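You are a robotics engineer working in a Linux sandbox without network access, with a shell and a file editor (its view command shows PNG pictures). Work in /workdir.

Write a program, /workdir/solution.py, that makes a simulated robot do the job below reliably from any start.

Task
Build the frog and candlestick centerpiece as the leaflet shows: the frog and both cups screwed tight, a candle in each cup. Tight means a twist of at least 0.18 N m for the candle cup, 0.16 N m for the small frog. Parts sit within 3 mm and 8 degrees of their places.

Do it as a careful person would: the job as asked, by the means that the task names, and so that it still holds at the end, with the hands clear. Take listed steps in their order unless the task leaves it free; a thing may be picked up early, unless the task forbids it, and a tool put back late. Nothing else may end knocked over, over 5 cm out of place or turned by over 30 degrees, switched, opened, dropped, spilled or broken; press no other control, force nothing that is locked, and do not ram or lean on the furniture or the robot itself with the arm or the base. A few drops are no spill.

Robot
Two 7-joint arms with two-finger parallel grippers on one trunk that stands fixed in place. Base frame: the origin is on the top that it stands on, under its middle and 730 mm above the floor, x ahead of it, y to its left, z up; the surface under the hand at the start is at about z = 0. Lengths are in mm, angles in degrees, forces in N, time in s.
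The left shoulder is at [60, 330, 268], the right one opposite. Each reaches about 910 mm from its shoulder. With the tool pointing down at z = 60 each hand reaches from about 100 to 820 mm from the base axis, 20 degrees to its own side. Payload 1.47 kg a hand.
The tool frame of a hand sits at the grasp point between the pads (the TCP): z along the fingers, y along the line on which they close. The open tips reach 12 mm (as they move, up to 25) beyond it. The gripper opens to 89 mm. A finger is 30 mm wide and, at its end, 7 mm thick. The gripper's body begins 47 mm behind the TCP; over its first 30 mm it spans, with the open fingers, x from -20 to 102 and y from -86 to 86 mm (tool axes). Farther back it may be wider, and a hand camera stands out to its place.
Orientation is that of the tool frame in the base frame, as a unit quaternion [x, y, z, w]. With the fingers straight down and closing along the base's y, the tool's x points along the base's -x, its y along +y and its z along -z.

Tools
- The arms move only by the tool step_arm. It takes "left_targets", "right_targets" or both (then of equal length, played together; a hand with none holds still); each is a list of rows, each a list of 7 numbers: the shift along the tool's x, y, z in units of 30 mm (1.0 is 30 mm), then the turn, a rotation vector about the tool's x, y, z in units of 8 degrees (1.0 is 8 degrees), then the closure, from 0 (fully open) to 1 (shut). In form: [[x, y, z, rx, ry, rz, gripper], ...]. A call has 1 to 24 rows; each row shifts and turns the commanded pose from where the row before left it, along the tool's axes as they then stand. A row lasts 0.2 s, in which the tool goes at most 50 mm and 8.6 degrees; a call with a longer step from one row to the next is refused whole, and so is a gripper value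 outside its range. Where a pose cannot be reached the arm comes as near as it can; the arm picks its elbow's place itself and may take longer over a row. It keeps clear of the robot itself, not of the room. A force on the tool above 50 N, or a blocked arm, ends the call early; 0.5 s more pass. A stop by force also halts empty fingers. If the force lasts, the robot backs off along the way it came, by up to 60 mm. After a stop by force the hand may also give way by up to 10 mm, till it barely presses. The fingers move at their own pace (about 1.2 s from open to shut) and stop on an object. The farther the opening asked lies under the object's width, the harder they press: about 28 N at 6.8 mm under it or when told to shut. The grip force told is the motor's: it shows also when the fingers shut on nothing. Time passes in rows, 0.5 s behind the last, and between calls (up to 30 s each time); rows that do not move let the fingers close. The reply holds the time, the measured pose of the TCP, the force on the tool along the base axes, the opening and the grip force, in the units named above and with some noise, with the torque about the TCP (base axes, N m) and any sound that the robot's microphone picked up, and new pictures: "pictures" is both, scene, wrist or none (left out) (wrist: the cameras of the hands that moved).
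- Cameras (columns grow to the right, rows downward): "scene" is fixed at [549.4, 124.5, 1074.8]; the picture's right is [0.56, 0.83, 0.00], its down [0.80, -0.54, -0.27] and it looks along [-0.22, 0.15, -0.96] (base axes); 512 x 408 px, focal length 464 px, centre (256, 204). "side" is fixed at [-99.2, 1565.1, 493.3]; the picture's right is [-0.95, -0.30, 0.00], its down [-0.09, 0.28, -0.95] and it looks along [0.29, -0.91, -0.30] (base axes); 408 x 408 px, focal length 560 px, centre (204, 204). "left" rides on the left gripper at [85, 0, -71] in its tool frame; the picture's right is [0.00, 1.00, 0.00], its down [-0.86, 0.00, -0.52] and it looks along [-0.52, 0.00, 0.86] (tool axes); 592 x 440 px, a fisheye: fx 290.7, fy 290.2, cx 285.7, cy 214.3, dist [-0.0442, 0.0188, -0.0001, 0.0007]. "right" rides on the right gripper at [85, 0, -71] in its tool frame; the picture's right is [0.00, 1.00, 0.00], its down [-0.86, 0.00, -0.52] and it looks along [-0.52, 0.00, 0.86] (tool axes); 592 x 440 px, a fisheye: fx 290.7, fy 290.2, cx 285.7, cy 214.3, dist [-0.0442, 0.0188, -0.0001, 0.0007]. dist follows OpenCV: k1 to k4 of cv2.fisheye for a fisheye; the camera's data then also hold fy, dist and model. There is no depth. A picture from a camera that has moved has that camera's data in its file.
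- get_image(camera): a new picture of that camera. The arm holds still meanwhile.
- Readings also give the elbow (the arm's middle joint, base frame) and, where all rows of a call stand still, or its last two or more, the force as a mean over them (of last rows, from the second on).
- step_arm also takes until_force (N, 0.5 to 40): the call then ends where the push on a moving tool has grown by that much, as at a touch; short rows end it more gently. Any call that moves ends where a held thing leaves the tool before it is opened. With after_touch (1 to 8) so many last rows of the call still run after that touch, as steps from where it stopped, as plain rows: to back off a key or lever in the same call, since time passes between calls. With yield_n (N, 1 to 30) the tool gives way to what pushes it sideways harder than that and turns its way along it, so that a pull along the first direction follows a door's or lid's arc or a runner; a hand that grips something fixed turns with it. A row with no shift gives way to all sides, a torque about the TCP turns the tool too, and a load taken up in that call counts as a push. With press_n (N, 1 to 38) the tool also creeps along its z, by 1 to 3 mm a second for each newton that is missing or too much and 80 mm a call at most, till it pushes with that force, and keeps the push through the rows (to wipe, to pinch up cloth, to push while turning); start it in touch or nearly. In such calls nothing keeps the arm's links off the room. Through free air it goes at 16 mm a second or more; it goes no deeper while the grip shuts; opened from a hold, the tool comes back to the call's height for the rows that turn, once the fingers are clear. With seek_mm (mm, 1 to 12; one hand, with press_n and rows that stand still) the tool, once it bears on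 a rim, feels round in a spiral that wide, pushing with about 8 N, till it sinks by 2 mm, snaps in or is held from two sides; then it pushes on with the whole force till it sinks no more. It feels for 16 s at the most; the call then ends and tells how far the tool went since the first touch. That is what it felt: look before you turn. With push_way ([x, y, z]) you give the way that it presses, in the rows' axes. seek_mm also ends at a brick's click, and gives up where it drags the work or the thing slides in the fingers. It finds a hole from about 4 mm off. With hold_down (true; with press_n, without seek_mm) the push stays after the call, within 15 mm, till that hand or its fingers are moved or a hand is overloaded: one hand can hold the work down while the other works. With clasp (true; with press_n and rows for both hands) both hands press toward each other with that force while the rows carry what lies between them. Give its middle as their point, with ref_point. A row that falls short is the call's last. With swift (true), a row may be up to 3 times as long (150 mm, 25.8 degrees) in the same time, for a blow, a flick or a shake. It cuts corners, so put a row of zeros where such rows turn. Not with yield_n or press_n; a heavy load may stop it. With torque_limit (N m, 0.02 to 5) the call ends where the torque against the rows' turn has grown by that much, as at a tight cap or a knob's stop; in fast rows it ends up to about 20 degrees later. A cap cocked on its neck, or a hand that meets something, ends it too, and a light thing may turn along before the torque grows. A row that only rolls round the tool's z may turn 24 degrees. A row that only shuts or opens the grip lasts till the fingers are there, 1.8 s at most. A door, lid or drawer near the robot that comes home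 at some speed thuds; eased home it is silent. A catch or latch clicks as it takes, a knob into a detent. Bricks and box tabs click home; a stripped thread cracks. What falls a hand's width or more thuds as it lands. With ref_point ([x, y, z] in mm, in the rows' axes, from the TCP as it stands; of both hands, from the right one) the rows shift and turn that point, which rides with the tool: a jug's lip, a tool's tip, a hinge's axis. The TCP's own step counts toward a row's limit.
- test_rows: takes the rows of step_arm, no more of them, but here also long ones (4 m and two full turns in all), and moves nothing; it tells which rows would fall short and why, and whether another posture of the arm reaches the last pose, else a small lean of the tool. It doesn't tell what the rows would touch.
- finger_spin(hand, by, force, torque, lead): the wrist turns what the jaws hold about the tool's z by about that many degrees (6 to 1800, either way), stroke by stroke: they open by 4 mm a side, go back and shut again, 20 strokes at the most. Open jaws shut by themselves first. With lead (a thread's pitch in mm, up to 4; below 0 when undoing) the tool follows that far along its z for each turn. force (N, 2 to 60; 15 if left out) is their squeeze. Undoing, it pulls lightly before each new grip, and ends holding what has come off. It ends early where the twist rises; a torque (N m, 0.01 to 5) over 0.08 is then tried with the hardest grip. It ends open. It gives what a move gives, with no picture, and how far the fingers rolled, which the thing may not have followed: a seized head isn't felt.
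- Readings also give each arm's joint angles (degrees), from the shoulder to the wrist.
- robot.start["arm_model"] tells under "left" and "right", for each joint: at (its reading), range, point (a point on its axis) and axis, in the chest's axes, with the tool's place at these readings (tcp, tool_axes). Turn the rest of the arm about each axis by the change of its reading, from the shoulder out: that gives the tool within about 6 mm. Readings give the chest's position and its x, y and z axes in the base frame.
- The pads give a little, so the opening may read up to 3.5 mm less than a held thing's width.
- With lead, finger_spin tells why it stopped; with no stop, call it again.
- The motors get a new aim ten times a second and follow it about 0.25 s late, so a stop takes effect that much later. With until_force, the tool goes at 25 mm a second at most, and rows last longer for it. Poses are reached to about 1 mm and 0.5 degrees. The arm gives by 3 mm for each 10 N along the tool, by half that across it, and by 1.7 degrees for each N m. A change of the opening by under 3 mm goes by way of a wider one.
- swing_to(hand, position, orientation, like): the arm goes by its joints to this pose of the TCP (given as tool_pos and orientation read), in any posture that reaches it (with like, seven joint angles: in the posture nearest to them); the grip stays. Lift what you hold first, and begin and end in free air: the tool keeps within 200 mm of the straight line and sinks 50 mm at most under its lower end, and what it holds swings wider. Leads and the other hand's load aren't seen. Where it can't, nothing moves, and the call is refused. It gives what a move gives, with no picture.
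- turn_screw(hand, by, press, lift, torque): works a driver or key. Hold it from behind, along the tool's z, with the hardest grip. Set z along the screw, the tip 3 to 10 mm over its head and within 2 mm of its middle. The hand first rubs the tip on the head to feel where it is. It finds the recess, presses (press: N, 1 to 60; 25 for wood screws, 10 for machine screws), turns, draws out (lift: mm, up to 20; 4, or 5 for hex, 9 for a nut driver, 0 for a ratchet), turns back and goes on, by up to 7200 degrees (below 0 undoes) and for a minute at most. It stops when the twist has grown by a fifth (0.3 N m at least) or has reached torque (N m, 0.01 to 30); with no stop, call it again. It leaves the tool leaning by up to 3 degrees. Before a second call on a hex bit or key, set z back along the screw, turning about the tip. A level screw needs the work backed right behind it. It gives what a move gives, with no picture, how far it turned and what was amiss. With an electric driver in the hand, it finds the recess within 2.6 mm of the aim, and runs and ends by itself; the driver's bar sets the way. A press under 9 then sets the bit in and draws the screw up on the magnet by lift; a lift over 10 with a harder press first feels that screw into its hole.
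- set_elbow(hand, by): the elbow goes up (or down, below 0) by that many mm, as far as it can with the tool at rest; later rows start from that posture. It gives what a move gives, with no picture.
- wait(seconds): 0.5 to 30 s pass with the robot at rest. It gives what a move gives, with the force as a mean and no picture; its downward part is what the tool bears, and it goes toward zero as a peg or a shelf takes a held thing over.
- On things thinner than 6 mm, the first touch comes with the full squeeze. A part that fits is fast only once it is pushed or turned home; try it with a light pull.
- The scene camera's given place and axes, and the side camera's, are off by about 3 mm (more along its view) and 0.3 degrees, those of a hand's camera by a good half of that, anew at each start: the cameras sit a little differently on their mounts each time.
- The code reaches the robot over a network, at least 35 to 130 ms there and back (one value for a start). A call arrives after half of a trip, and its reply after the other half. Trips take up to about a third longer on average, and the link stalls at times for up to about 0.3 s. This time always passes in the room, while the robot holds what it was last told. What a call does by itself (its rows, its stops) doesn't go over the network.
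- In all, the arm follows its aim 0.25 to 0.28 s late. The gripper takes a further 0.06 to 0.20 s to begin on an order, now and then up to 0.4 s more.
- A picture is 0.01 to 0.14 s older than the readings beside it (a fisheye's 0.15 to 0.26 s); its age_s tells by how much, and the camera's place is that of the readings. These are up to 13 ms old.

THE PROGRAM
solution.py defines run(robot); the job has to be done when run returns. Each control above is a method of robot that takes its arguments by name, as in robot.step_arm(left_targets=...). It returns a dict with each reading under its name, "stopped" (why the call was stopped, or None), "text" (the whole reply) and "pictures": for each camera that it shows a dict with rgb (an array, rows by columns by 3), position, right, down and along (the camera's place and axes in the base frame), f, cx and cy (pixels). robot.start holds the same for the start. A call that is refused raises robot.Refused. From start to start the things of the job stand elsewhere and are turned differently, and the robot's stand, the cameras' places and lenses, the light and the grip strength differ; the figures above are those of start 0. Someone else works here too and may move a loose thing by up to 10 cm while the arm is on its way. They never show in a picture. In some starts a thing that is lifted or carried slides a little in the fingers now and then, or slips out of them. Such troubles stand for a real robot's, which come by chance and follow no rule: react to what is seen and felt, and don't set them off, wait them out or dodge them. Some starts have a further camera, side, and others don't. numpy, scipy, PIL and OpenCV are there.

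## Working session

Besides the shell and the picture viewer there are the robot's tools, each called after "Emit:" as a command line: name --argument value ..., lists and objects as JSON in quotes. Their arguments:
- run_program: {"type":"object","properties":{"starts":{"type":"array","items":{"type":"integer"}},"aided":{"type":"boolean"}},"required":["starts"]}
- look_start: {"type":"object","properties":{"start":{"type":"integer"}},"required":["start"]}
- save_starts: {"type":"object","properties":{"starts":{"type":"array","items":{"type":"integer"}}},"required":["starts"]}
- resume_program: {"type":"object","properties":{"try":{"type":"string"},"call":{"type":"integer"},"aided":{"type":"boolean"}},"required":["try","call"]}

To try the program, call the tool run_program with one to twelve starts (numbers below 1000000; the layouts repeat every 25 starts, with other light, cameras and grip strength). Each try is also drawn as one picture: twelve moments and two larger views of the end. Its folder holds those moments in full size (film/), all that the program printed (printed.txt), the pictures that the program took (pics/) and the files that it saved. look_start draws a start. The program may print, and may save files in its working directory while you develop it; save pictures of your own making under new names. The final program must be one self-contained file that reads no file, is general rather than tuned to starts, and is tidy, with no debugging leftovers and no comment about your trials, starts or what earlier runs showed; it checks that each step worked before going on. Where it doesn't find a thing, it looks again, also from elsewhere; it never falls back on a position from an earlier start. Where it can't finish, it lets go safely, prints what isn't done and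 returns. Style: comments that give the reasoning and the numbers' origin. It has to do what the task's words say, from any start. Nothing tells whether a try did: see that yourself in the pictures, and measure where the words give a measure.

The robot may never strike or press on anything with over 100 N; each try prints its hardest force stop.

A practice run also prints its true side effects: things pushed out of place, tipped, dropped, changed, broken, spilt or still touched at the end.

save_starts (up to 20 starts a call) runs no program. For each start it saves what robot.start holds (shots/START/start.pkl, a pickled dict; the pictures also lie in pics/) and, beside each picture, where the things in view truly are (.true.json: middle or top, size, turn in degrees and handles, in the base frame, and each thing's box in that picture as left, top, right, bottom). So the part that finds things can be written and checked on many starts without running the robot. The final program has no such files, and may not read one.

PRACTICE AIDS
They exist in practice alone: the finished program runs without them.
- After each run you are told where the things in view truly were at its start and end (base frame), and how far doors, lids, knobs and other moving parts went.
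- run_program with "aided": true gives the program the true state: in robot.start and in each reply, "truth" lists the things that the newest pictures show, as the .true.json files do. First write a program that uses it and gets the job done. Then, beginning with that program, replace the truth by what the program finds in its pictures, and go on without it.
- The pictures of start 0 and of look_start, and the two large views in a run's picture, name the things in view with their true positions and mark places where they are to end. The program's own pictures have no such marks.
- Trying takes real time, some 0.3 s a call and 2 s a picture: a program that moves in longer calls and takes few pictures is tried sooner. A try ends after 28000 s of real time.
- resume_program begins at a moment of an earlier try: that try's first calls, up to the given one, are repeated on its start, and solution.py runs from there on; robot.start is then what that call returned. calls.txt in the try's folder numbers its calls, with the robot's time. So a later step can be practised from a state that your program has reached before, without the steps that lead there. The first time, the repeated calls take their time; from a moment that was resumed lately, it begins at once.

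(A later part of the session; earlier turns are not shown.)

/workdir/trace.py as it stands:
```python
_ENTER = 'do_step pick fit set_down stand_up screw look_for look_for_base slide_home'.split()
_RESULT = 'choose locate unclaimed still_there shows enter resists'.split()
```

```bash
cd /workdir; ls; wc -l src/*.py; cat build.sh
```

```text
_m.py
base_exp.py
both.sh
build.sh
cal0.py
camlib.py
colstat.py
dev.py
exp_a.py
exp_drop.py
exp_torque.py
fit1.py
kin.py
mont.py
old
pics
prof.py
proto_common.py
runs
shots
solution.py
src
start0
surv
t_cal.py
t_cal2.py
t_cand.py
t_close.py
t_cls.py
t_frog2.py
t_frogpics.py
t_inset.py
t_inv.py
t_mos.py
t_ov.py
t_plan.py
t_pole.py
t_refit.py
t_room.py
t_seek.py
t_sheet.py
t_sits.py
t_slide.py
t_surv.py
t_tq.py
t_tri.py
trace.py
truthlib.py
view
vlib.py
wrap.py
  113 src/p0_head.py
  245 src/p1_view.py
  279 src/p2_find.py
   98 src/p3_table.py
  149 src/p4_hand.py
  539 src/p5_job.py
 1423 total
#!/bin/bash
cd /workdir
cat src/p*.py > solution.py
if [ "$1" != final ]; then cat trace.py wrap.py >> solution.py; [ -n "$1" ] && cat $1 >> solution.py; fi
python3 -c "import solution" && wc -l solution.py
```

```bash
cd /workdir; cat src/p1*.py src/p2*.py
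```

```text
# ----------------------------------------------------------------------------------- pictures

# The wrist camera's place and axes (right, down, along) in the tool frame, from the data sheet.
CAMERA_AT = np.array([85.0, 0.0, -71.0])
CAMERA_AXES = np.array([[0, 1, 0], [-0.856, 0, -0.517], [-0.517, 0, 0.856]])


def finger_tip(opening):
    """How far the tips reach beyond the TCP: they swing on 55 mm links, 12 mm out when open."""
    return np.sqrt(55 ** 2 - (opening / 2 - 9.04) ** 2) - 30.04


class View:
    """A picture, its camera, and how much each pixel looks like each material."""

    def __init__(self, picture, hand=None):
        self.hand, self.lens = hand, {k: v for k, v in picture.items() if k != "rgb"}
        self.size = np.array(picture["rgb"].shape[1::-1])
        self.axes = np.array([picture["right"], picture["down"], picture["along"]], float)
        self.position = np.array(picture["position"], float)
        self.usable = np.ones(picture["rgb"].shape[:2], np.uint8)
        if hand:
            self.tcp, self.tool = hand.position.copy(), self.axes.T @ CAMERA_AXES
            self.mask_gripper(hand.opening)
            self.remount(hand.mount)
        self.sort_colours(picture["rgb"])

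    def remount(self, mount):
        """Places the camera by the tool's reading and the mount's error (shift, turn)."""
        self.position = self.tcp + self.tool @ (CAMERA_AT + mount[:3])
        self.axes = CAMERA_AXES @ (self.tool @ spin(mount[3:])).T

    def mask_gripper(self, opening):
        """Leaves out the fingers, the palm and the black corners outside the fisheye's circle."""
        self.remount(np.zeros(6))
        self.usable[:] = 0
        cv2.circle(self.usable, (round(self.lens["cx"]), round(self.lens["cy"])), 300, 1, -1)
        self.usable[368:] = 0
        tip = finger_tip(opening)
        for side in (-1, 1):
            for section in ([(-1, 1), (10, 1), (16, -42), (-1, -42)], [(-1, -36), (18, -36), (44, -70), (-1, -70)]):
                corners = [(x, side * (opening / 2 + y), tip + z) for y, z in section for x in (-17, 17)]
                pixels = self.project(self.tcp + np.array(corners) @ self.tool.T)
                cv2.fillConvexPoly(self.usable, cv2.convexHull(pixels.round().astype(np.int32)), 0)

    def paint(self, mask, name, foot, axis, value):
        """Marks what a part hides, with 2 mm to spare."""
        pixels = self.project(circles([(r + 2, z) for r, z in KINDS[name].profile], foot, axis))
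        cv2.fillConvexPoly(mask, cv2.convexHull(pixels.round().astype(np.int32)), value)

    def project(self, points):
        lens, q = self.lens, (points - self.position) @ self.axes.T
        off = np.maximum(np.hypot(q[..., 0], q[..., 1]), 1e-9)
        if "dist" in lens:
            angle = np.arctan2(off, q[..., 2])
            radius = angle * np.polyval([*lens["dist"][::-1], 1], np.minimum(angle, 1.5) ** 2)
        else:
            radius = off / np.maximum(q[..., 2], 1e-3)
        focal = [lens["f"], lens.get("fy", lens["f"])]
        return q[..., :2] * (radius / off)[..., None] * focal + [lens["cx"], lens["cy"]]

    def rays(self, pixels):
        lens = self.lens
        q = (pixels - np.array([lens["cx"], lens["cy"]])) / [lens["f"], lens.get("fy", lens["f"])]
        radius = np.maximum(np.linalg.norm(q, axis=-1, keepdims=True), 1e-9)
        angle = np.arctan(radius)
        if "dist" in lens:
            for _ in range(5):
                angle = radius / np.polyval([*lens["dist"][::-1], 1], angle ** 2)
        return np.concatenate([q * np.sin(angle) / radius, np.cos(angle)], -1) @ self.axes

    def on_level(self, pixels, height):
        """Where the pixels' rays meet a level plane; rays that don't fall end far away."""
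        rays = self.rays(pixels)
        return self.position + rays * ((height - self.position[2]) / np.minimum(rays[..., 2:], -1e-3))

    def sample(self, image, pixels):
        flat = np.clip(pixels, -9, 9999).reshape(-1, 2).astype(np.float32)
        grid = np.resize(flat, (len(flat) // 1000 + 1, 1000, 2))  # cv2.remap wants short rows
        values = cv2.remap(image, grid, None, cv2.INTER_LINEAR)
        return values.reshape(-1, *image.shape[2:])[:len(flat)].reshape(pixels.shape[:-1] + image.shape[2:])

    def sees(self, pixels):
        return self.sample(self.usable, pixels) > 0

    def sort_colours(self, rgb):
        """Exposure and colour cast change with every picture, so colours are taken as log ratios
        to the table's. The table is the commonest warm tone where the work top should be."""
        logs = np.log(cv2.GaussianBlur(rgb.astype(np.float32), (0, 0), 0.6) + 6)
        tones = logs @ np.array([[1 / 3, 1, 0], [1 / 3, -1, 1], [1 / 3, 0, -1]], np.float32)
        pixels = np.mgrid[2:self.size[0]:5, 2:self.size[1]:5].reshape(2, -1).T.astype(float)
        ground = self.on_level(pixels, 0)
        wanted = self.sees(pixels) & (np.abs(ground[:, :2] - [300, 0]) < [380, 1000]).all(1)
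        wood = self.sample(tones, pixels[wanted] if wanted.sum() > 300 else pixels)
        wood = wood[wood[:, 0] > np.log(30)] if (wood[:, 0] > np.log(30)).sum() > 100 else wood
        warmth = wood[:, 1] + wood[:, 2]
        table = np.median(wood[np.abs(warmth - np.percentile(warmth, 75)) < 0.05], 0)
        for _ in range(3):
            table = np.median(wood[np.linalg.norm(wood[:, 1:] - table[1:], axis=1) < 0.1], 0)
        self.tones = (tones - table).astype(np.float32)

    def colour(self, name, pixels=None):
        """0 to 1 for each pixel. The limits lie midway between the materials' measured tones."""
        light, red, yellow = np.moveaxis(self.tones if pixels is None else self.sample(self.tones, pixels), -1, 0)
        if name == "green":
            return ramp(red, -0.14, -0.26) * ramp(yellow - red, 0.1, 0.3)
        if name == "blue":
            return ramp(red, -0.17, -0.27) * ramp(yellow, -0.24, -0.36)
        if name == "brass":
            return ramp(yellow - red, 0.08, 0.2) * ramp(red, -0.24, -0.18) * ramp(yellow - 0.25 * light, -0.2, -0.1)
        if name == "brown":
            return ramp(red - yellow, 0.06, 0.14) * ramp(red, -0.08, -0.02) * ramp(light, 0.2, 0)
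        if name == "white":
            return ramp(red, -0.05, -0.1) * ramp(red, -0.28, -0.22) * ramp(yellow, 0, -0.05) * ramp(light, -0.4, -0.1)
        if name == "grey":
            return ramp(yellow, -0.1, -0.18) * ramp(red, -0.02, -0.08) * ramp(red, -0.32, -0.26)
        return ramp(np.abs(red - 0.4 * yellow), 0.09, 0.05) * ramp(np.abs(yellow), 0.17, 0.11) * ramp(light, -1.4, -1.1)

    def normals(self, points, tangents):
        along = unit(self.project(points + 0.1 * unit(tangents)) - self.project(points))
        return along[:, ::-1] * [1, -1]

    def outline(self, name, foot, axis=UP, count=48):
        """Points spread evenly round a part's outline as seen from here, and its way at each.
        Stretches where the convex hull only bridges a waist are left out."""
        points = circles(KINDS[name].profile, foot, axis)
        sight = unit(points.mean(0) - self.position)
        across = unit(np.cross(sight, self.axes[1]))
        q = (points - self.position) @ np.array([across, np.cross(sight, across), sight]).T
        flat = (1000 * q[:, :2] / q[:, 2:]).astype(np.float32)
        hull = cv2.convexHull(flat, returnPoints=False)[:, 0]
        following = np.roll(hull, -1)
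        lengths = np.linalg.norm(flat[following] - flat[hull], axis=1)
        ends = np.cumsum(lengths)
        at = (np.arange(count) + 0.5) / count * ends[-1]
        i = np.searchsorted(ends, at)
        chords = points[following[i]] - points[hull[i]]
        spread = points[following[i]] - chords * ((ends[i] - at) / lengths[i])[:, None]
        bridge = (np.abs(following[i] // 32 - hull[i] // 32) > 1) & (np.linalg.norm(chords, axis=1) > 15)
        return spread[~bridge], chords[~bridge]

    def edge_strength(self, points, tangents, span):
        """For each model point, how much of an edge lies at each half pixel along its normal."""
        normals = self.normals(points, tangents)
        offsets = np.arange(-span - 1, span + 1.1, 0.5)
        pixels = self.project(points)[:, None] + offsets[:, None] * normals[:, None]
        tones = self.sample(self.tones, pixels) * [1, 3, 2.5]  # hue varies less than light does
        step = np.linalg.norm(tones[:, 4:] - tones[:, :-4], axis=2).astype(np.float32)
        peak = cv2.dilate(step, np.ones((1, 11)))
        # Wood grain steps by under 0.08 in two pixels, a part's edge by 0.25 or more.
        return ramp(step, 0.05, 0.25) * (step / (peak + 1e-6)) ** 4, normals


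def bore(name, foot, axis=UP, count=16):
    """Points round the mouth of a part's hole, and the circle's way at each."""
    middle = foot + HEIGHT[name] * axis
    points = circles([(BORE[name], 0)], middle, axis, count)
    return points, np.cross(axis, points - middle)


def find_bore(view, name, foot, axis=UP):
    """The pixel at the middle of a bore's mouth: where its rim is darkest inside against outside."""
    middle = view.project(foot + HEIGHT[name] * axis)
    rim = view.project(bore(name, foot, axis, 32)[0])
    shifts = np.mgrid[-32:33, -32:33].reshape(2, -1, 1).T[0, :, None] / 8
    outside, inside = (view.sample(view.tones, rim + way * unit(rim - middle) + shifts)[..., 0] for way in (1, -1))
    contrast = np.minimum(outside - inside, 0.8).mean(1)
    best = shifts[contrast.argmax(), 0]
    return middle + best if contrast.max() > 0.2 and np.abs(best).max() < 4 else None


def part_edges(view, name, foot, axis=UP):
    edges = [view.outline(name, foot, axis)]
    if name in BORE and (view.position - foot - HEIGHT[name] * axis) @ axis > 20:
        edges.append(bore(name, foot, axis))
    return tuple(np.concatenate(part) for part in zip(*edges))


def plinth(view, foot, axis=UP):
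    """The near half of the frog's round plinth: its one edge that shows whichever way it faces."""
    toward = view.position - foot
    toward = unit(toward - (toward @ axis) * axis)
    angles = np.radians(np.linspace(-80, 80, 33))[:, None]
    spokes = np.cos(angles) * toward + np.sin(angles) * np.cross(axis, toward)
    return foot + KINDS["frog"].profile[0][0] * spokes, np.cross(axis, spokes)


def find_plinth(view, foot):
    """The frog's foot: where the plinth's disc is all green and the green ends at its near edge."""
    shifts = np.mgrid[-16:17, -16:17, :1].reshape(3, -1).T[:, None]
    spokes, green = plinth(view, foot)[0] - foot, view.colour("green").astype(np.float32)
    inside, beyond, body = (view.sample(green, view.project(foot + shifts + points)).mean(1)
                            for points in (0.92 * spokes, 1.08 * spokes, circles([(18, 3), (10, 7)], 0)))
    foot = foot + shifts[np.argmax(inside - beyond + body), 0]
    return foot + [*match([(view, *plinth(view, foot))], LEVEL_SHIFTS, [1.5, 1.5])[0], 0]


def close_edges(view, name, foot, axis=UP):
    return plinth(view, foot, axis) if name == "frog" else part_edges(view, name, foot, axis)


def match(models, motions, spans):
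    """Slides model edges over pictures. models: (view, points, tangents) each. motions: for each
    freedom, a function that gives the points' shift for one unit of it. spans: how far each is
    searched. Gives the best amounts, and for each model the share of its edge that was found."""
    strengths, slopes, owners = [], [], []
    for index, (view, points, tangents) in enumerate(models):
        pixels = view.project(points)
        seen = view.sees(pixels)
        if seen.sum() < 6:
            continue
        points, pixels = points[seen], pixels[seen]
        strength, normals = view.edge_strength(points, tangents[seen], 30)
        slopes.append(np.stack([((view.project(points + move(points)) - pixels) * normals).sum(1) for move in motions]))
        strengths.append(strength)
        owners.append(np.full(len(points), index))
    best, shares = np.zeros(len(motions)), np.zeros(len(models))
    if not strengths:
        return best, shares
    strength, slope, owner = np.concatenate(strengths), np.concatenate(slopes, 1), np.concatenate(owners)
    rows = np.arange(len(owner))

    def found(amounts):
        at = np.clip(2 * (amounts @ slope + 30), 0, strength.shape[1] - 1.001)
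        low = at.astype(int)
        return strength[rows, low] * (1 + low - at) + strength[rows, low + 1] * (at - low)

    # A coarse grid in steps of about a pixel, then finer ones round the best point.
    spans = np.array(spans, float)
    steps = np.maximum(1 / np.abs(slope).max(1), spans / (20 if len(spans) < 3 else 7))
    for _ in range(3):
        ticks = [np.arange(-np.ceil(span / step), np.ceil(span / step) + 1) * step for span, step in zip(spans, steps)]
        grid = best + np.stack(np.meshgrid(*ticks), -1).reshape(-1, len(spans))
        best = grid[np.argmax(found(grid).sum(1))]
        spans, steps = steps, steps / 3
    return best, np.bincount(owner, found(best), len(models)) / np.maximum(np.bincount(owner, None, len(models)), 1)


def shift(vector):
    return lambda points: np.asarray(vector, float)


LEVEL_SHIFTS = [shift([1, 0, 0]), shift([0, 1, 0])]


# ------------------------------------------------------------------------------ finding things


FAIR_FIT = 0.45  # the right part in the right place scores 0.6 to 0.9, a bare patch under 0.3
SHOULDERS = {"left": np.array([60.0, 330.0, 0.0]), "right": np.array([60.0, -330.0, 0.0])}


class Part:
    """A loose part. foot is the middle of its underside and axis points from there to its top.
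    place stays the same while the part isn't moved."""

    def __init__(self, name, foot, score=0.0, axis=UP):
        self.name, self.foot, self.score, self.axis = name, np.array(foot, float), score, axis
        self.place, self.upright = self.foot.copy(), axis[2] > 0.999

    def middle(self):
        return self.foot + HEIGHT[self.name] / 2 * self.axis

    def post(self):
        """Place, radius and height of an upright cylinder round the part."""
        if self.upright:
            return self.foot, RADIUS[self.name], self.foot[2] + HEIGHT[self.name]
        points = circles(KINDS[self.name].profile, self.foot, self.axis)
        return self.middle(), max(apart(point, self.middle()) for point in points), points[:, 2].max()


def on_table(point):
    """Within the arms' reach, and not on the feet of the camera pole (radius 50) or the arms (63)."""
    return (-80 < point[0] < 760 and abs(point[1]) < 1000 and apart(point, [0, 0]) > 62
            and all(apart(point, shoulder) > 72 for shoulder in SHOULDERS.values()))


def guesses(view, names):
    """(name, foot) for each patch of colour that has about the size of such a part."""
    for colour in {KINDS[name].colour for name in names}:
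        mask = cv2.morphologyEx(((view.colour(colour) > 0.5) & (view.usable > 0)).astype(np.uint8),
                                cv2.MORPH_OPEN, np.ones((3, 3)))
        _, _, stats, middles = cv2.connectedComponentsWithStats(mask)
        for area, middle in zip(stats[1:, cv2.CC_STAT_AREA], middles[1:]):
            for name in (name for name in names if KINDS[name].colour == colour and area >= 25):
                # The shaded side of a white part takes on the table's colour; its top stays white.
                foot = view.on_level(middle, HEIGHT[name] * (0.7 if colour == "white" else 0.5)) * [1, 1, 0]
                if not on_table(foot) or not in_view(view, name, foot, 0.5):
                    continue
                pixels = view.project(view.outline(name, foot)[0])
                ratio = area / cv2.contourArea(pixels.astype(np.float32))
                around = middle + 1.35 * (pixels - middle)
                if (0.15 if colour == "white" else 0.45) < ratio < 1.6 and view.colour("wood", around).mean() > 0.3:
                    yield name, foot


def in_view(view, name, foot, share=0.7):
    """Whether that much of the part shows, large enough and from more than 25 degrees above."""
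    sight = view.position - foot
    far = np.linalg.norm(sight)
    if far > 2.4 * view.lens["f"] or sight[2] < 0.42 * far:
        return False
    return view.sees(view.project(circles(KINDS[name].profile, foot, count=8))).mean() >= share


def colour_shares(view, name, foot, axis=UP):
    """How much of the part's colour there is inside its outline, and how much just outside."""
    pixels = view.project(view.outline(name, foot, axis)[0])
    middle = view.project(foot + HEIGHT[name] / 2 * axis)
    spokes = pixels - middle
    inside = np.concatenate([middle + share * spokes for share in (0.45, 0.65, 0.85)])
    outside = pixels + 0.1 * spokes + 2 * unit(spokes)
    return [view.colour(KINDS[name].colour, p[view.sees(p)]).sum() / max(view.sees(p).sum(), 1)
            for p in (inside, outside)]


def colour_fit(view, name, foot, axis=UP):
    filled, spilt = colour_shares(view, name, foot, axis)
    return (min(1, 1.6 * filled) if KINDS[name].colour == "white" else filled) - spilt


def fit_part(views, name, foot, span):
    """The upright part that best explains the nearest views; its score is 1 for a perfect fit."""
    views = sorted((view for view in views if in_view(view, name, foot)),
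                   key=lambda view: np.linalg.norm(view.position - foot) / view.lens["f"])[:6]
    if not views:
        return Part(name, foot)
    for span in (span, 2):
        step, shares = match([(view, *part_edges(view, name, foot)) for view in views], LEVEL_SHIFTS, [span] * 2)
        foot = foot + [*step, 0]
    scores = sorted(((share + colour_fit(view, name, foot)) / 2 for view, share in zip(views, shares)), reverse=True)
    # Some views are hidden by other things, so only the better ones count.
    return Part(name, foot, np.mean(scores[:max(2, len(scores) - 2)]))


def sight_parts(views, names):
    """Every place where one of these parts may stand, best first."""
    tried, parts = [], []
    for view in views:
        for name, foot in guesses(view, names):
            if all(name != other or apart(foot, at) > 8 for other, at in tried):
                parts.append(fit_part(views, name, foot, 16 if KINDS[name].colour == "white" else 10))
                tried += [(name, foot), (name, parts[-1].foot)]
    return sorted((part for part in parts if part.score > 0.3 and on_table(part.foot)),
                  key=lambda part: -part.score)


def take_stock(sighted, names):
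    """One part for each name, no two in one place, so that together they fit best. Some kinds look
    alike from afar (collar and stem, frog and ball); knowing how many there are tells them apart."""
    places, table = [], []
    for part in sorted(sighted, key=lambda part: -part.score):
        index = next((i for i, place in enumerate(places) if apart(place, part.foot) < 25), len(places))
        if index == len(places):
            places.append(part.foot)
            table.append({})
        table[index].setdefault(part.name, part)
    scores = np.array([[row[name].score if name in row else 0 for name in names] for row in table])
    pairs = zip(*linear_sum_assignment(scores.reshape(-1, len(names)), maximize=True))
    return [table[i][names[j]] for i, j in pairs if scores[i, j] > FAIR_FIT]


class Calibration:
    """Works out how each wrist camera sits on its mount. A bore is a sharp dark spot at a known
    height; its rays from different poses meet only if the mount is right."""

    def __init__(self, hands):
        self.hands, self.places, self.sightings = hands, [], []

    def add(self, view, part):
        top = part.foot + HEIGHT[part.name] * UP
        sight = view.position - top
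        if not (view.hand and part.name in THREADED and np.linalg.norm(sight) < min(480, 1.7 * sight[2])
                and in_view(view, part.name, part.foot, 0.6) and view.sees(view.project(top))):
            return
        rough, _ = match([(view, *part_edges(view, part.name, part.foot))], LEVEL_SHIFTS, [8, 8])
        pixel = find_bore(view, part.name, part.foot + [*rough, 0])
        if pixel is not None:
            if not any(place is part.place for place in self.places):
                self.places.append(part.place)
            index = next(i for i, place in enumerate(self.places) if place is part.place)
            ray = view.axes @ view.rays(pixel)
            self.sightings.append((self.hands.index(view.hand), index, view.tcp, view.tool, ray, top[2]))

    def solve(self):
        if not self.sightings:
            return
        side, index, tcp, tool, ray, height = map(np.array, zip(*self.sightings))
        first = np.array(self.places)[:, :2]
        # The data sheet's errors: about 1.5 mm across the view, twice that along it, 0.2 degrees.
        prior = np.zeros((6, 6))
        prior[:3, :3], prior[3:, 3:] = CAMERA_AXES / [[1.5], [1.5], [3.5]], np.eye(3) / 0.2

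        def misfit(unknown):
            mounts, moves = unknown[:12].reshape(2, 6), unknown[12:].reshape(-1, 2)
            tops = np.column_stack([(first + moves)[index], height])
            local = np.einsum("ni,nij->nj", tops - tcp, tool) - CAMERA_AT - mounts[side, :3]
            seen = unit(np.einsum("ni,nij->nj", local, spin(mounts[:, 3:])[side])) @ CAMERA_AXES.T
            # A bore's middle is found to a quarter of a pixel, which is 0.001 rad.
            return np.concatenate([(seen - ray).ravel() / 0.001, (mounts @ prior.T).ravel(), moves.ravel() / 20])

        begin = np.concatenate([*(hand.mount for hand in self.hands), np.zeros(first.size)])
        solved = least_squares(misfit, begin, loss="soft_l1").x
        for hand, mount in zip(self.hands, solved[:12].reshape(2, 6)):
            hand.mount = mount


# The table as a map with 4 mm cells, as far as the arms reach.
CELL = 4
GROUND = np.stack(np.meshgrid(np.arange(-148.0, 850, CELL), np.arange(-1100.0, 1100, CELL), 0, indexing="ij"), -1)[:, :, 0]


def table_map(views):
    """For each cell: whether any view saw bare wood there, and what share of them did (0.5: unseen)."""
    most, total, count = np.zeros((3, *GROUND.shape[:2]), np.float32)
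    for view in views:
        pixels, sight = view.project(GROUND), view.position - GROUND
        far = np.linalg.norm(sight, axis=-1)
        seen = view.sees(pixels) & (far < 2.4 * view.lens["f"]) & (sight[..., 2] > 0.42 * far)
        wood = seen * view.sample(cv2.blur(view.colour("wood").astype(np.float32), (3, 3)), pixels)
        most, total, count = np.maximum(most, wood), total + wood, count + seen
    return [np.where(count > 0, wood, 0.5).astype(np.float32) for wood in (most, total / np.maximum(count, 1))]


class Base:
    """The three-rod base and what is on its rods. Its long axis, at yaw, points to the tall rod."""

    def __init__(self, middle, yaw, stacks):
        self.middle, self.yaw, self.stacks = np.array(middle, float), yaw, stacks

    def rod(self, rod, height):
        return self.middle + RODS[rod][0] * heading(self.yaw) + height * UP

    def layers(self, rod):
        """(name, height of its underside) for each part on a rod."""
        height = BASE_SIZE[2]
        for name in self.stacks[rod]:
            yield name, height - CUP_DEPTH * (name == "candle")
            height += HEIGHT[name]

    def stack_top(self, rod):
        return max([BASE_SIZE[2]] + [height + HEIGHT[name] for name, height in self.layers(rod)])

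    def seat(self, rod):
        """Height at which the next part comes to rest."""
        return self.stack_top(rod) - CUP_DEPTH * (self.stacks[rod][-1:] == ["candle cup"])

    def top(self, rod):
        return max(RODS[rod][1], self.stack_top(rod))

    def block_edges(self, view):
        """A side of the block that faces the camera ends at the table, the others end on top.
        Blur makes the dark block look 1 mm smaller all round."""
        points, ways = [], []
        for quarter in range(4):
            out, along = heading(self.yaw + 90 * quarter), heading(self.yaw + 90 * quarter + 90)
            depth, length = BASE_SIZE[quarter % 2] / 2 - 1, BASE_SIZE[1 - quarter % 2] / 2 - 5
            height = 0 if (view.position - self.middle) @ out > depth else BASE_SIZE[2]
            for at in np.linspace(-length, length, 16 + 12 * (quarter % 2)):
                points.append(self.middle + depth * out + at * along + height * UP)
                ways.append(along)
        return np.array(points), np.array(ways)

    def rod_edges(self, view, rod, lowest):
        points = self.rod(rod, np.arange(RODS[rod][1] - 2, lowest, -6)[:, None])
        side = ROD_RADIUS * unit(np.cross(UP, self.rod(rod, 0) - view.position))
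        return np.concatenate([points + side, points - side]), np.tile(UP, (2 * len(points), 1))

    def models(self, view):
        """Two sets of edges for match: what shows of the block, and of the rods and their parts."""
        covered = np.zeros_like(view.usable)

        def showing(points, ways):
            free = view.sample(covered, view.project(points)) == 0
            return points[free], ways[free]

        above = [self.rod_edges(view, rod, self.stack_top(rod) + 15) for rod in RODS]
        parts = [(name, self.rod(rod, height)) for rod in RODS for name, height in self.layers(rod)]
        for name, foot in sorted(parts, key=lambda part: np.linalg.norm(part[1] - view.position)):
            if name != "frog":  # the only part that isn't round
                above.append(showing(*view.outline(name, foot, count=24)))
            view.paint(covered, name, foot, UP, 1)
        return [(view, *showing(*self.block_edges(view))), (view, *map(np.concatenate, zip(*above)))]

    def refit(self, views, span):
        """The base that fits these views best near this one, and how well. A shift along the block
        keeps its long sides in place, so the worse of the two sets of edges counts double."""
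        base = self
        for span in (span, 1.5):
            middle = base.middle
            motions = LEVEL_SHIFTS + [lambda points: np.radians(np.cross(UP, points - middle))]
            step, shares = match([model for view in views for model in base.models(view)], motions, [span, span, span / 3])
            base = Base(middle + [*step[:2], 0], base.yaw + step[2], self.stacks)
        return base, (np.sort(shares.reshape(-1, 2)) @ [2 / 3, 1 / 3]).max()


def find_patch(wood, size, yaws, open_back=False):
    """Middle and angle of the rectangle that best covers the map's wood and has wood round it."""
    cells, best = np.stack(np.mgrid[-66:67, -66:67], -1) * CELL, (0.55, None)
    for yaw in yaws:
        beyond = cells @ turn("z", yaw)[:2, :2]
        behind = open_back & (beyond[..., 0] > size[0] / 2)
        beyond = (np.abs(beyond) - np.array(size[:2]) / 2).max(-1)
        inside, round_it = beyond < 0, (beyond > 0) & (beyond < 24) & ~behind
        scores = cv2.filter2D(wood, -1, round_it / round_it.sum() - inside / inside.sum())
        if scores.max() > best[0]:
            best = scores.max(), (GROUND[np.unravel_index(scores.argmax(), scores.shape)], yaw)
    return best[1]


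def find_base(views, stacks):
    patch = find_patch(table_map(views)[0], BASE_SIZE, range(0, 180, 3))
    if patch is None:
        return None
    near = sorted((view for view in views if view.hand), key=lambda view: apart(view.position, patch[0]))[:8]
    fits = [Base(patch[0], patch[1] + half, stacks).refit(near, 8) for half in (0, 180)]

    def tall_rod_shows(fit):
        """Only the tall rod fills the stretch between the short rod's tip and its own."""
        return sum(match([(view, *fit[0].rod_edges(view, "tall", RODS["short"][1] + 6))], LEVEL_SHIFTS, [2, 2])[1][0] ** 4
                   for view in views)

    return max(fits, key=(lambda fit: fit[1]) if stacks["tall"] else tall_rod_shows)[0]
```

```bash
cd /workdir; cat src/p0*.py src/p3*.py src/p4*.py
```

```text
"""Builds the frog and candlestick centerpiece with two arms and their wrist cameras.

The table is surveyed once; then each part is looked at from close by, gripped, carried to
its rod, felt onto it and checked. Lengths are in mm, angles in degrees, forces in N.
"""
from collections import namedtuple
from contextlib import contextmanager

import cv2
import numpy as np
from scipy.optimize import least_squares, linear_sum_assignment
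from scipy.spatial.transform import Rotation

# ------------------------------------------------------------------------------------ the kit

Kind = namedtuple("Kind", "colour profile width reach")


def ball_profile(radius, height):
    """Outline of a ball that is cut flat at both ends of its bore."""
    return [(np.sqrt(radius ** 2 - (z - height / 2) ** 2), z) for z in np.linspace(0, height, 7)]


# profile: (radius, height) corners of the turned outline, measured on close-up pictures.
# width: where the pads meet the part. reach: how high over the part's underside the finger tips
# end. Flat parts need all the depth there is; balls and the vase are held round their widest
# girth; the stem by its straight neck, as the jaws would squeeze its cone out; cups and candles
# high enough for the tips to clear the pan and the cup below them.
KINDS = {
    "finial foot": Kind("green", [(28, 0), (28, 8), (15, 13), (15, 17)], 56, 1.5),
    "tapered stem": Kind("green", [(16, 0), (16, 3), (10.5, 17), (10.5, 22)], 21, 13),
    "finial collar": Kind("green", [(14, 0), (18, 4), (18, 6), (13, 10)], 36, 1.5),
    "finial ball": Kind("green", ball_profile(28, 50), 56, 11),
    "frog": Kind("green", [(20, 0), (20, 7), (21, 20), (17, 42), (9, 56)], 40.5, 1.5),
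    "round foot": Kind("white", [(25, 0), (25, 7), (11.5, 14), (11.5, 18)], 50, 1.5),
    "ball bead": Kind("brown", ball_profile(17, 29), 34, 3),
    "vase spindle": Kind("white", [(10, 0), (16, 7), (17.5, 15), (16, 24), (9, 42), (12, 48), (12, 52)], 35, 4),
    "spacer ring": Kind("brass", [(16, 0), (17, 1.5), (17, 7), (15.5, 9)], 34, 1.5),
    "spool spindle": Kind("blue", [(15, 0), (15, 5), (9, 15), (15, 25), (15, 30)], 30, 1.5),
    "drip pan": Kind("brass", [(14, 0), (25, 6), (25, 10), (24, 11)], 50, 1.5),
    "candle cup": Kind("brass", [(15.5, 0), (15.5, 31), (16.5, 32), (16.5, 34)], 31, 6),
    "candle": Kind("white", [(9.5, 0), (11, 3), (11, 78), (10, 80)], 22, 40),
}
HEIGHT = {name: kind.profile[-1][1] for name, kind in KINDS.items()}
RADIUS = {name: max(r for r, _ in kind.profile) for name, kind in KINDS.items()}
SCREWED = ("frog", "candle cup")
THREADED = tuple(name for name in KINDS if name not in (*SCREWED, "candle"))  # these slide down a rod
BORE = {name: 3.6 for name in THREADED} | {"candle cup": 11.5}  # radius of the hole on top

BASE_SIZE = (300, 90, 22)
ROD_RADIUS = 2.7
CUP_DEPTH = 21
RODS = {"tall": (105, 179.5), "middle": (0, 128), "short": (-105, 140)}  # along the base, tip height

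# The leaflet's steps 2 to 10, in its order.
STEPS = (
    [(name, "middle") for name in ("finial foot", "tapered stem", "finial collar", "finial ball", "frog")]
    + [(name, "tall") for name in ("round foot", "ball bead", "vase spindle", "spacer ring",
                                   "spool spindle", "drip pan")]
    + [(name, "short") for name in ("round foot", "vase spindle", "ball bead", "drip pan")]
    + [("candle cup", "tall"), ("candle cup", "short"), ("candle", "short"), ("candle", "tall")]
)

# ----------------------------------------------------------------------------------- geometry

UP = np.array([0.0, 0.0, 1.0])
DOWN = np.diag([-1.0, 1.0, -1.0])  # the tool's axes with the fingers straight down


def turn(axis, angle):
    return Rotation.from_euler(axis, angle, degrees=True).as_matrix()


def spin(vector):
    return Rotation.from_rotvec(vector, degrees=True).as_matrix()


def spin_of(matrix):
    return Rotation.from_matrix(matrix).as_rotvec(degrees=True)


def wrap(angle):
    return (angle + 180) % 360 - 180


def heading(angle):
    return np.stack([np.cos(np.radians(angle)), np.sin(np.radians(angle)), 0.0 * angle], -1)


def bearing(vector):
    return np.degrees(np.arctan2(vector[1], vector[0]))


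def unit(vectors):
    return vectors / np.maximum(np.linalg.norm(vectors, axis=-1, keepdims=True), 1e-9)


def apart(p, q):
    """Distance between two points as seen from above."""
    return float(np.hypot(p[0] - q[0], p[1] - q[1]))


def ramp(x, zero, one):
    return np.clip((x - zero) / (one - zero), 0, 1)


def circles(profile, foot, axis=UP, count=32):
    """Points on the circles of a turned outline whose underside has its middle at foot."""
    u = unit(np.cross(axis, [1, 0, 0] if abs(axis[0]) < 0.9 else [0, 1, 0]))
    angles = np.linspace(0, 2 * np.pi, count, endpoint=False)[:, None]
    ring = np.cos(angles) * u + np.sin(angles) * np.cross(axis, u)
    return np.concatenate([foot + z * axis + r * ring for r, z in profile])



# ------------------------------------------------------------------------------ keeping clear

LEAFLET = (170, 420, 270)  # depth of its stand, width, height; the sheet leans back by 30 degrees


def hand_shape(opening):
    """The hand as balls (x, y, z, radius) in the tool frame, after the side camera's pictures."""
    tip, half = finger_tip(opening), opening / 2
    balls = [(85, 0, -82, 25), (62, 0, -105, 10), (45, 0, -125, 10),  # the camera and its arm
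             (-38, 0, -115, 25), (-38, 0, -140, 25),  # the box opposite
             (0, 0, -170, 45), (0, 0, -210, 45), (0, 0, -255, 55)]  # the wrist
    for side in (-1, 1):
        balls += [(x, side * (half + 3.5 + back / 13), tip - 3.5 - back, 3.5 + back / 13)
                  for x in (-11.5, -4, 4, 11.5) for back in range(0, 45, 7)]
        balls += [(0, side * (half + out), tip - back, 12) for out, back in ((8, 55), (20, 65), (31, 76), (29, 90))]
        balls += [(0, side * y, z, radius) for y, z, radius in ((10, -67, 20), (32, -67, 20), (22, -100, 32), (15, -135, 34))]
    return np.array(balls, float)


def outside(*gaps):
    """Distance from a box or cylinder, given the gaps along its axes; below 0 inside."""
    gaps = np.broadcast_arrays(*gaps)
    return np.linalg.norm(np.maximum(gaps, 0), axis=0) + np.minimum(np.max(gaps, axis=0), 0)


def cell_of(points):
    index = np.round((points[..., :2] - GROUND[0, 0, :2]) / CELL).astype(int)
    return tuple(np.clip(index[..., i], 0, GROUND.shape[i] - 1) for i in (0, 1))


def disc(radius):
    return cv2.getStructuringElement(cv2.MORPH_ELLIPSE, (2 * (radius // CELL) + 1,) * 2)


class Table:
    """What is known of the work top: the base, what is on its rods, loose parts and all else."""

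    def __init__(self, views, base, parts):
        self.base, self.parts = base, parts
        wood = table_map(views)[1]
        self.leaflets, rest = [], np.where(GROUND[..., 0] > base.middle[0] + 70, wood, 1)
        while len(self.leaflets) < 4 and (patch := find_patch(rest, LEAFLET, range(-30, 31, 2), True)):
            self.leaflets.append(patch)
            rest[np.abs(GROUND[..., 1] - patch[0][1]) < 260] = 1
        # What is left when the known things are taken off the map is another kit. Its board looks
        # like the table, but shows by its studs, which stand 55 mm apart and 20 mm from its edge.
        specks = (wood < 0.7) & (self.gaps(GROUND + 5 * UP, None) > 45)
        board = cv2.morphologyEx(specks.astype(np.uint8), cv2.MORPH_CLOSE, disc(32))
        self.clutter = cv2.dilate(cv2.morphologyEx(board, cv2.MORPH_OPEN, disc(40)), disc(24)) > 0
        self.bare = cv2.erode((wood > 0.8).astype(np.uint8), disc(36)) > 0

    def posts(self, ignore):
        """(place, radius, height) of every upright round thing but the one being worked on."""
        posts = [part.post() for part in self.parts if part is not ignore]
        for rod in (rod for rod in RODS if rod != ignore):
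            at = self.base.rod(rod, 0)
            posts.append((at, ROD_RADIUS, RODS[rod][1]))
            posts += [(at, RADIUS[name], height + HEIGHT[name]) for name, height in self.base.layers(rod)]
        return posts

    def gaps(self, points, hand, ignore=None):
        """Distance from each point to the nearest thing."""
        x, y, z = np.moveaxis(points, -1, 0)
        posts = self.posts(ignore) + [([0, 0], 52, 80)]  # the camera pole's foot
        for shoulder in SHOULDERS.values():
            posts += [(shoulder, 66, 20), (shoulder, 50, 330)]
        gaps = [outside(np.hypot(x - at[0], y - at[1]) - radius, z - top) for at, radius, top in posts]
        # The idle arm's shoulder bulges to one side or another; the pole has a bracket and leans back.
        gaps += [outside(np.hypot(x - at[0], y - at[1]) - 125, 160 - z)
                 for side, at in SHOULDERS.items() if hand and side != hand.side]
        gaps.append(outside(np.abs(x + 15) - 95, np.abs(y) - 33, np.abs(z - 95) - 22))
        gaps.append(np.hypot(x + 0.24 * np.maximum(z - 110, 0), y) - 22)
        local = np.moveaxis((points - self.base.middle) @ turn("z", self.base.yaw), -1, 0)
        gaps.append(outside(np.abs(local[0]) - BASE_SIZE[0] / 2, np.abs(local[1]) - BASE_SIZE[1] / 2, z - BASE_SIZE[2]))
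        for middle, yaw in self.leaflets:
            back, across, _ = np.moveaxis((points - middle) @ turn("z", yaw), -1, 0)
            sheet = 0.5 * z - 0.866 * (back + LEAFLET[0] / 2)
            gaps.append(outside(sheet, np.abs(across) - LEAFLET[1] / 2, z - LEAFLET[2]))
        if self.leaflets:  # the stands back on to the wall and its sill
            gaps.append(max(middle[0] for middle, _ in self.leaflets) + LEAFLET[0] / 2 - x + 40 * ramp(z, 230, 200))
        return np.min(gaps, axis=0)

    def clearance(self, hand, positions, axes, shape, ignore=None):
        """For each pose, the hand's least gap to anything. Coming down on clutter counts as a
        narrow gap only, since its outline is a guess."""
        balls = positions[..., None, :] + shape[:, :3] @ np.swapaxes(axes, -1, -2)
        over_table = np.where(shape[:, 2] < -45, balls[..., 2], np.inf)  # only fingers may come down to it
        least = (np.minimum(self.gaps(balls, hand, ignore), over_table) - shape[:, 3]).min(-1)
        cluttered = (self.clutter[cell_of(balls)] & (balls[..., 2] - shape[:, 3] < 35)).mean(-1)
        return np.minimum(least, 15) - 12 * cluttered

    def free_spots(self, near):
        """Bare places with room all round to set a part down, nearest first."""
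        spots = GROUND[::5, ::5][(self.bare & ~self.clutter)[::5, ::5]]
        room = self.gaps(spots + 5 * UP, None)
        return spots[np.argsort(np.linalg.norm(spots - near, axis=1) / 15 - np.minimum(room, 75))]


# ------------------------------------------------------------------------------------- the arms

MOST_TWIST = 130  # the last joint ends at 175, and the elbow's swing adds up to 40 to it


class Setback(Exception):
    """A move did not go as planned; the step is begun afresh."""


def tool_axes(yaw, lean=0.0):
    """The tool's axes with its camera toward yaw; a lean tips the wrist that way too."""
    return turn("z", yaw + 180) @ turn("y", -lean) @ DOWN


def wide(name):
    """An opening with 7 mm to spare on each side; the frog's head juts out by 6 mm more."""
    return 2 * (RADIUS[name] + 7 + 6 * (name == "frog"))


def blend(start, end, stride):
    """Poses along a straight move, at most stride mm and 8 degrees apart."""
    rotation = spin_of(start[1].T @ end[1])
    count = max(1, int(np.ceil(max(np.linalg.norm(end[0] - start[0]) / stride, np.linalg.norm(rotation) / 8.01))))
    return [(start[0] + share * (end[0] - start[0]), start[1] @ spin(share * rotation))
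            for share in np.arange(1, count + 1) / count]


class Hand:
    """One arm. aim is its commanded pose, from which the rows of the next call count."""

    def __init__(self, robot, side):
        self.robot, self.side, self.shoulder = robot, side, SHOULDERS[side]
        self.outward = np.sign(self.shoulder[1])
        self.mount, self.load = np.zeros(6), None
        self.read(robot.start, resync=True)
        self.closure = 1 - min(self.opening / 89, 1)

    def read(self, reply, resync):
        self.position, self.force = (np.array(reply[f"{self.side}_{key}"]) for key in ("tool_pos", "ft_force"))
        self.twist = self.outward * reply[f"{self.side}_joint angles"][6]  # the arms are mirror images
        self.axes = Rotation.from_quat(reply[f"{self.side}_orientation"]).as_matrix()
        self.opening = reply[f"{self.side}_opening"]
        self.stopped = reply["stopped"] or ("out of reach" if "out of reach" in reply["text"] else None)
        if resync or self.stopped:
            self.aim = self.position, self.axes

    def rows(self, poses):
        return [[*(axes.T @ (position - start) / 30).tolist(), *(spin_of(axes.T @ turned) / 8).tolist(), self.closure]
                for (start, axes), (position, turned) in zip([self.aim, *poses], poses)]

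    def follow(self, poses, **options):
        """Moves through the poses. True if a touch, or anything else, ended the move early."""
        poses = blend(self.aim, poses[0], 46) + poses[1:]
        for first in range(0, len(poses), 24):
            some = poses[first:first + 24]
            reply = self.robot.step_arm(**{f"{self.side}_targets": self.rows(some)}, pictures="none", **options)
            self.aim = some[-1]
            # After these, as after a stop, the arm takes its measured pose for the commanded one.
            self.read(reply, resync="press_n" in options or "yield_n" in options)
            if self.stopped:
                return True
        return False

    def go(self, position, axes=None, stride=45, rest=0, **options):
        end = position, self.aim[1] if axes is None else axes
        return self.follow(blend(self.aim, end, stride) + [end] * rest, **options)

    def rise(self, height):
        """Straight up to at least this height, with the fingers down."""
        position, axes = self.aim
        if position[2] < height - 5 or axes[2, 2] > -np.cos(np.radians(2)):
            self.go(position + max(height - position[2], 0) * UP, tool_axes(bearing(axes[:, 0])))

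    def settle(self, position, axes, within=0.4, **options):
        """A move ends up to 4 mm off; a few small corrections bring that under half a millimetre."""
        for _ in range(4):
            error, twist = self.position - position, spin_of(axes.T @ self.axes)
            if np.abs(error).max() < within and np.abs(twist).max() < 0.6:
                break
            self.aim = position + 0.7 * error, axes @ spin(0.7 * twist)
            if self.go(position, axes, **options):
                return True
        self.aim = position, axes
        return False

    def open_to(self, opening):
        self.closure = float(np.clip(1 - opening / 89, 0, 1))

    def fingers(self, opening):
        self.open_to(opening)
        self.follow([self.aim])

    def let_go(self):
        self.fingers(max(wide(self.load.name), self.opening))
        self.load = None

    def holds(self):
        """Whether the load is still gripped where it was; the pads give by up to 3.5 mm."""
        return self.opening > KINDS[self.load.name].width - 5

    def underside(self):
        return (self.position + self.axes @ self.load.foot)[2]

    def look(self):
        return View(self.robot.get_image(camera=self.side)["pictures"][self.side], self)

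    def round_shoulder(self, azimuth, radius, height, twist):
        """A pose with the fingers down; twist 0 has the camera facing away from the shoulder."""
        return self.shoulder + radius * heading(azimuth) + height * UP, tool_axes(azimuth + twist)

    def polar(self, pose):
        azimuth = bearing(pose[0] - self.shoulder)
        return np.array([azimuth, apart(pose[0], self.shoulder), pose[0][2], wrap(bearing(pose[1][:, 0]) - azimuth)])

    def arc(self, end, pace=1.0):
        """Poses round the shoulder to an upright pose, so that the wrist never passes close to it
        and the last joint turns the way that it can. A pace over 1 turns the wrist late."""
        first, last = self.polar(self.aim), self.polar(end)
        first[3] = self.twist + wrap(first[3] - self.twist)
        shares = np.linspace(0, 1, 200)[:, None]
        path = first + np.column_stack([shares, shares, shares, shares ** pace]) * (last - first)
        places = self.shoulder + path[:, 1:2] * heading(path[:, 0]) + path[:, 2:3] * UP
        places[:, 0] = np.minimum(places[:, 0], max(self.aim[0][0], end[0][0], 450))  # short of the leaflets
        yaws = path[:, 0] + path[:, 3]
        effort = np.cumsum([0, *np.maximum(np.linalg.norm(np.diff(places, axis=0), axis=1) / 45, np.abs(np.diff(yaws)) / 7.5)])
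        marks = np.linspace(0, effort[-1], int(effort[-1]) + 2)[1:]
        return [(np.array([np.interp(mark, effort, column) for column in places.T]), tool_axes(np.interp(mark, effort, yaws)))
                for mark in marks]

    def gates(self, hovers, height):
        """Places at carrying height near these ones, that the arm can swing through freely: within
        its reach, short of the wall's sill, and ahead of the camera pole."""
        out = (hovers - self.shoulder) * [1, 1, 0]
        farthest = 70 + np.sqrt(650 ** 2 - (height + 12) ** 2)
        gates = self.shoulder + np.clip(np.linalg.norm(out, axis=1, keepdims=True), 240, farthest) * unit(out)
        gates[:, 0] = np.clip(gates[:, 0], np.where(np.abs(gates[:, 1]) < 200, 130, -np.inf), 560)
        return gates + np.maximum(hovers[:, 2:], height) * UP

    def reaches(self, positions, axes):
        """By test_rows, the wrist (280 mm behind the TCP) must stay 205 mm from the shoulder's axis,
        and the joint before it (76 mm inboard) within 650 mm of the shoulder."""
        wrist = positions - 280 * axes[..., 2] - self.shoulder
        radius = np.hypot(wrist[..., 0], wrist[..., 1])
        return (radius > 205) & (np.hypot(radius - 76, wrist[..., 2] - 268) < 650) & (wrist[..., 0] > -0.45 * radius)

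    def can_follow(self, poses):
        return "every row" in self.robot.test_rows(**{f"{self.side}_targets": self.rows(poses)})["text"]
```

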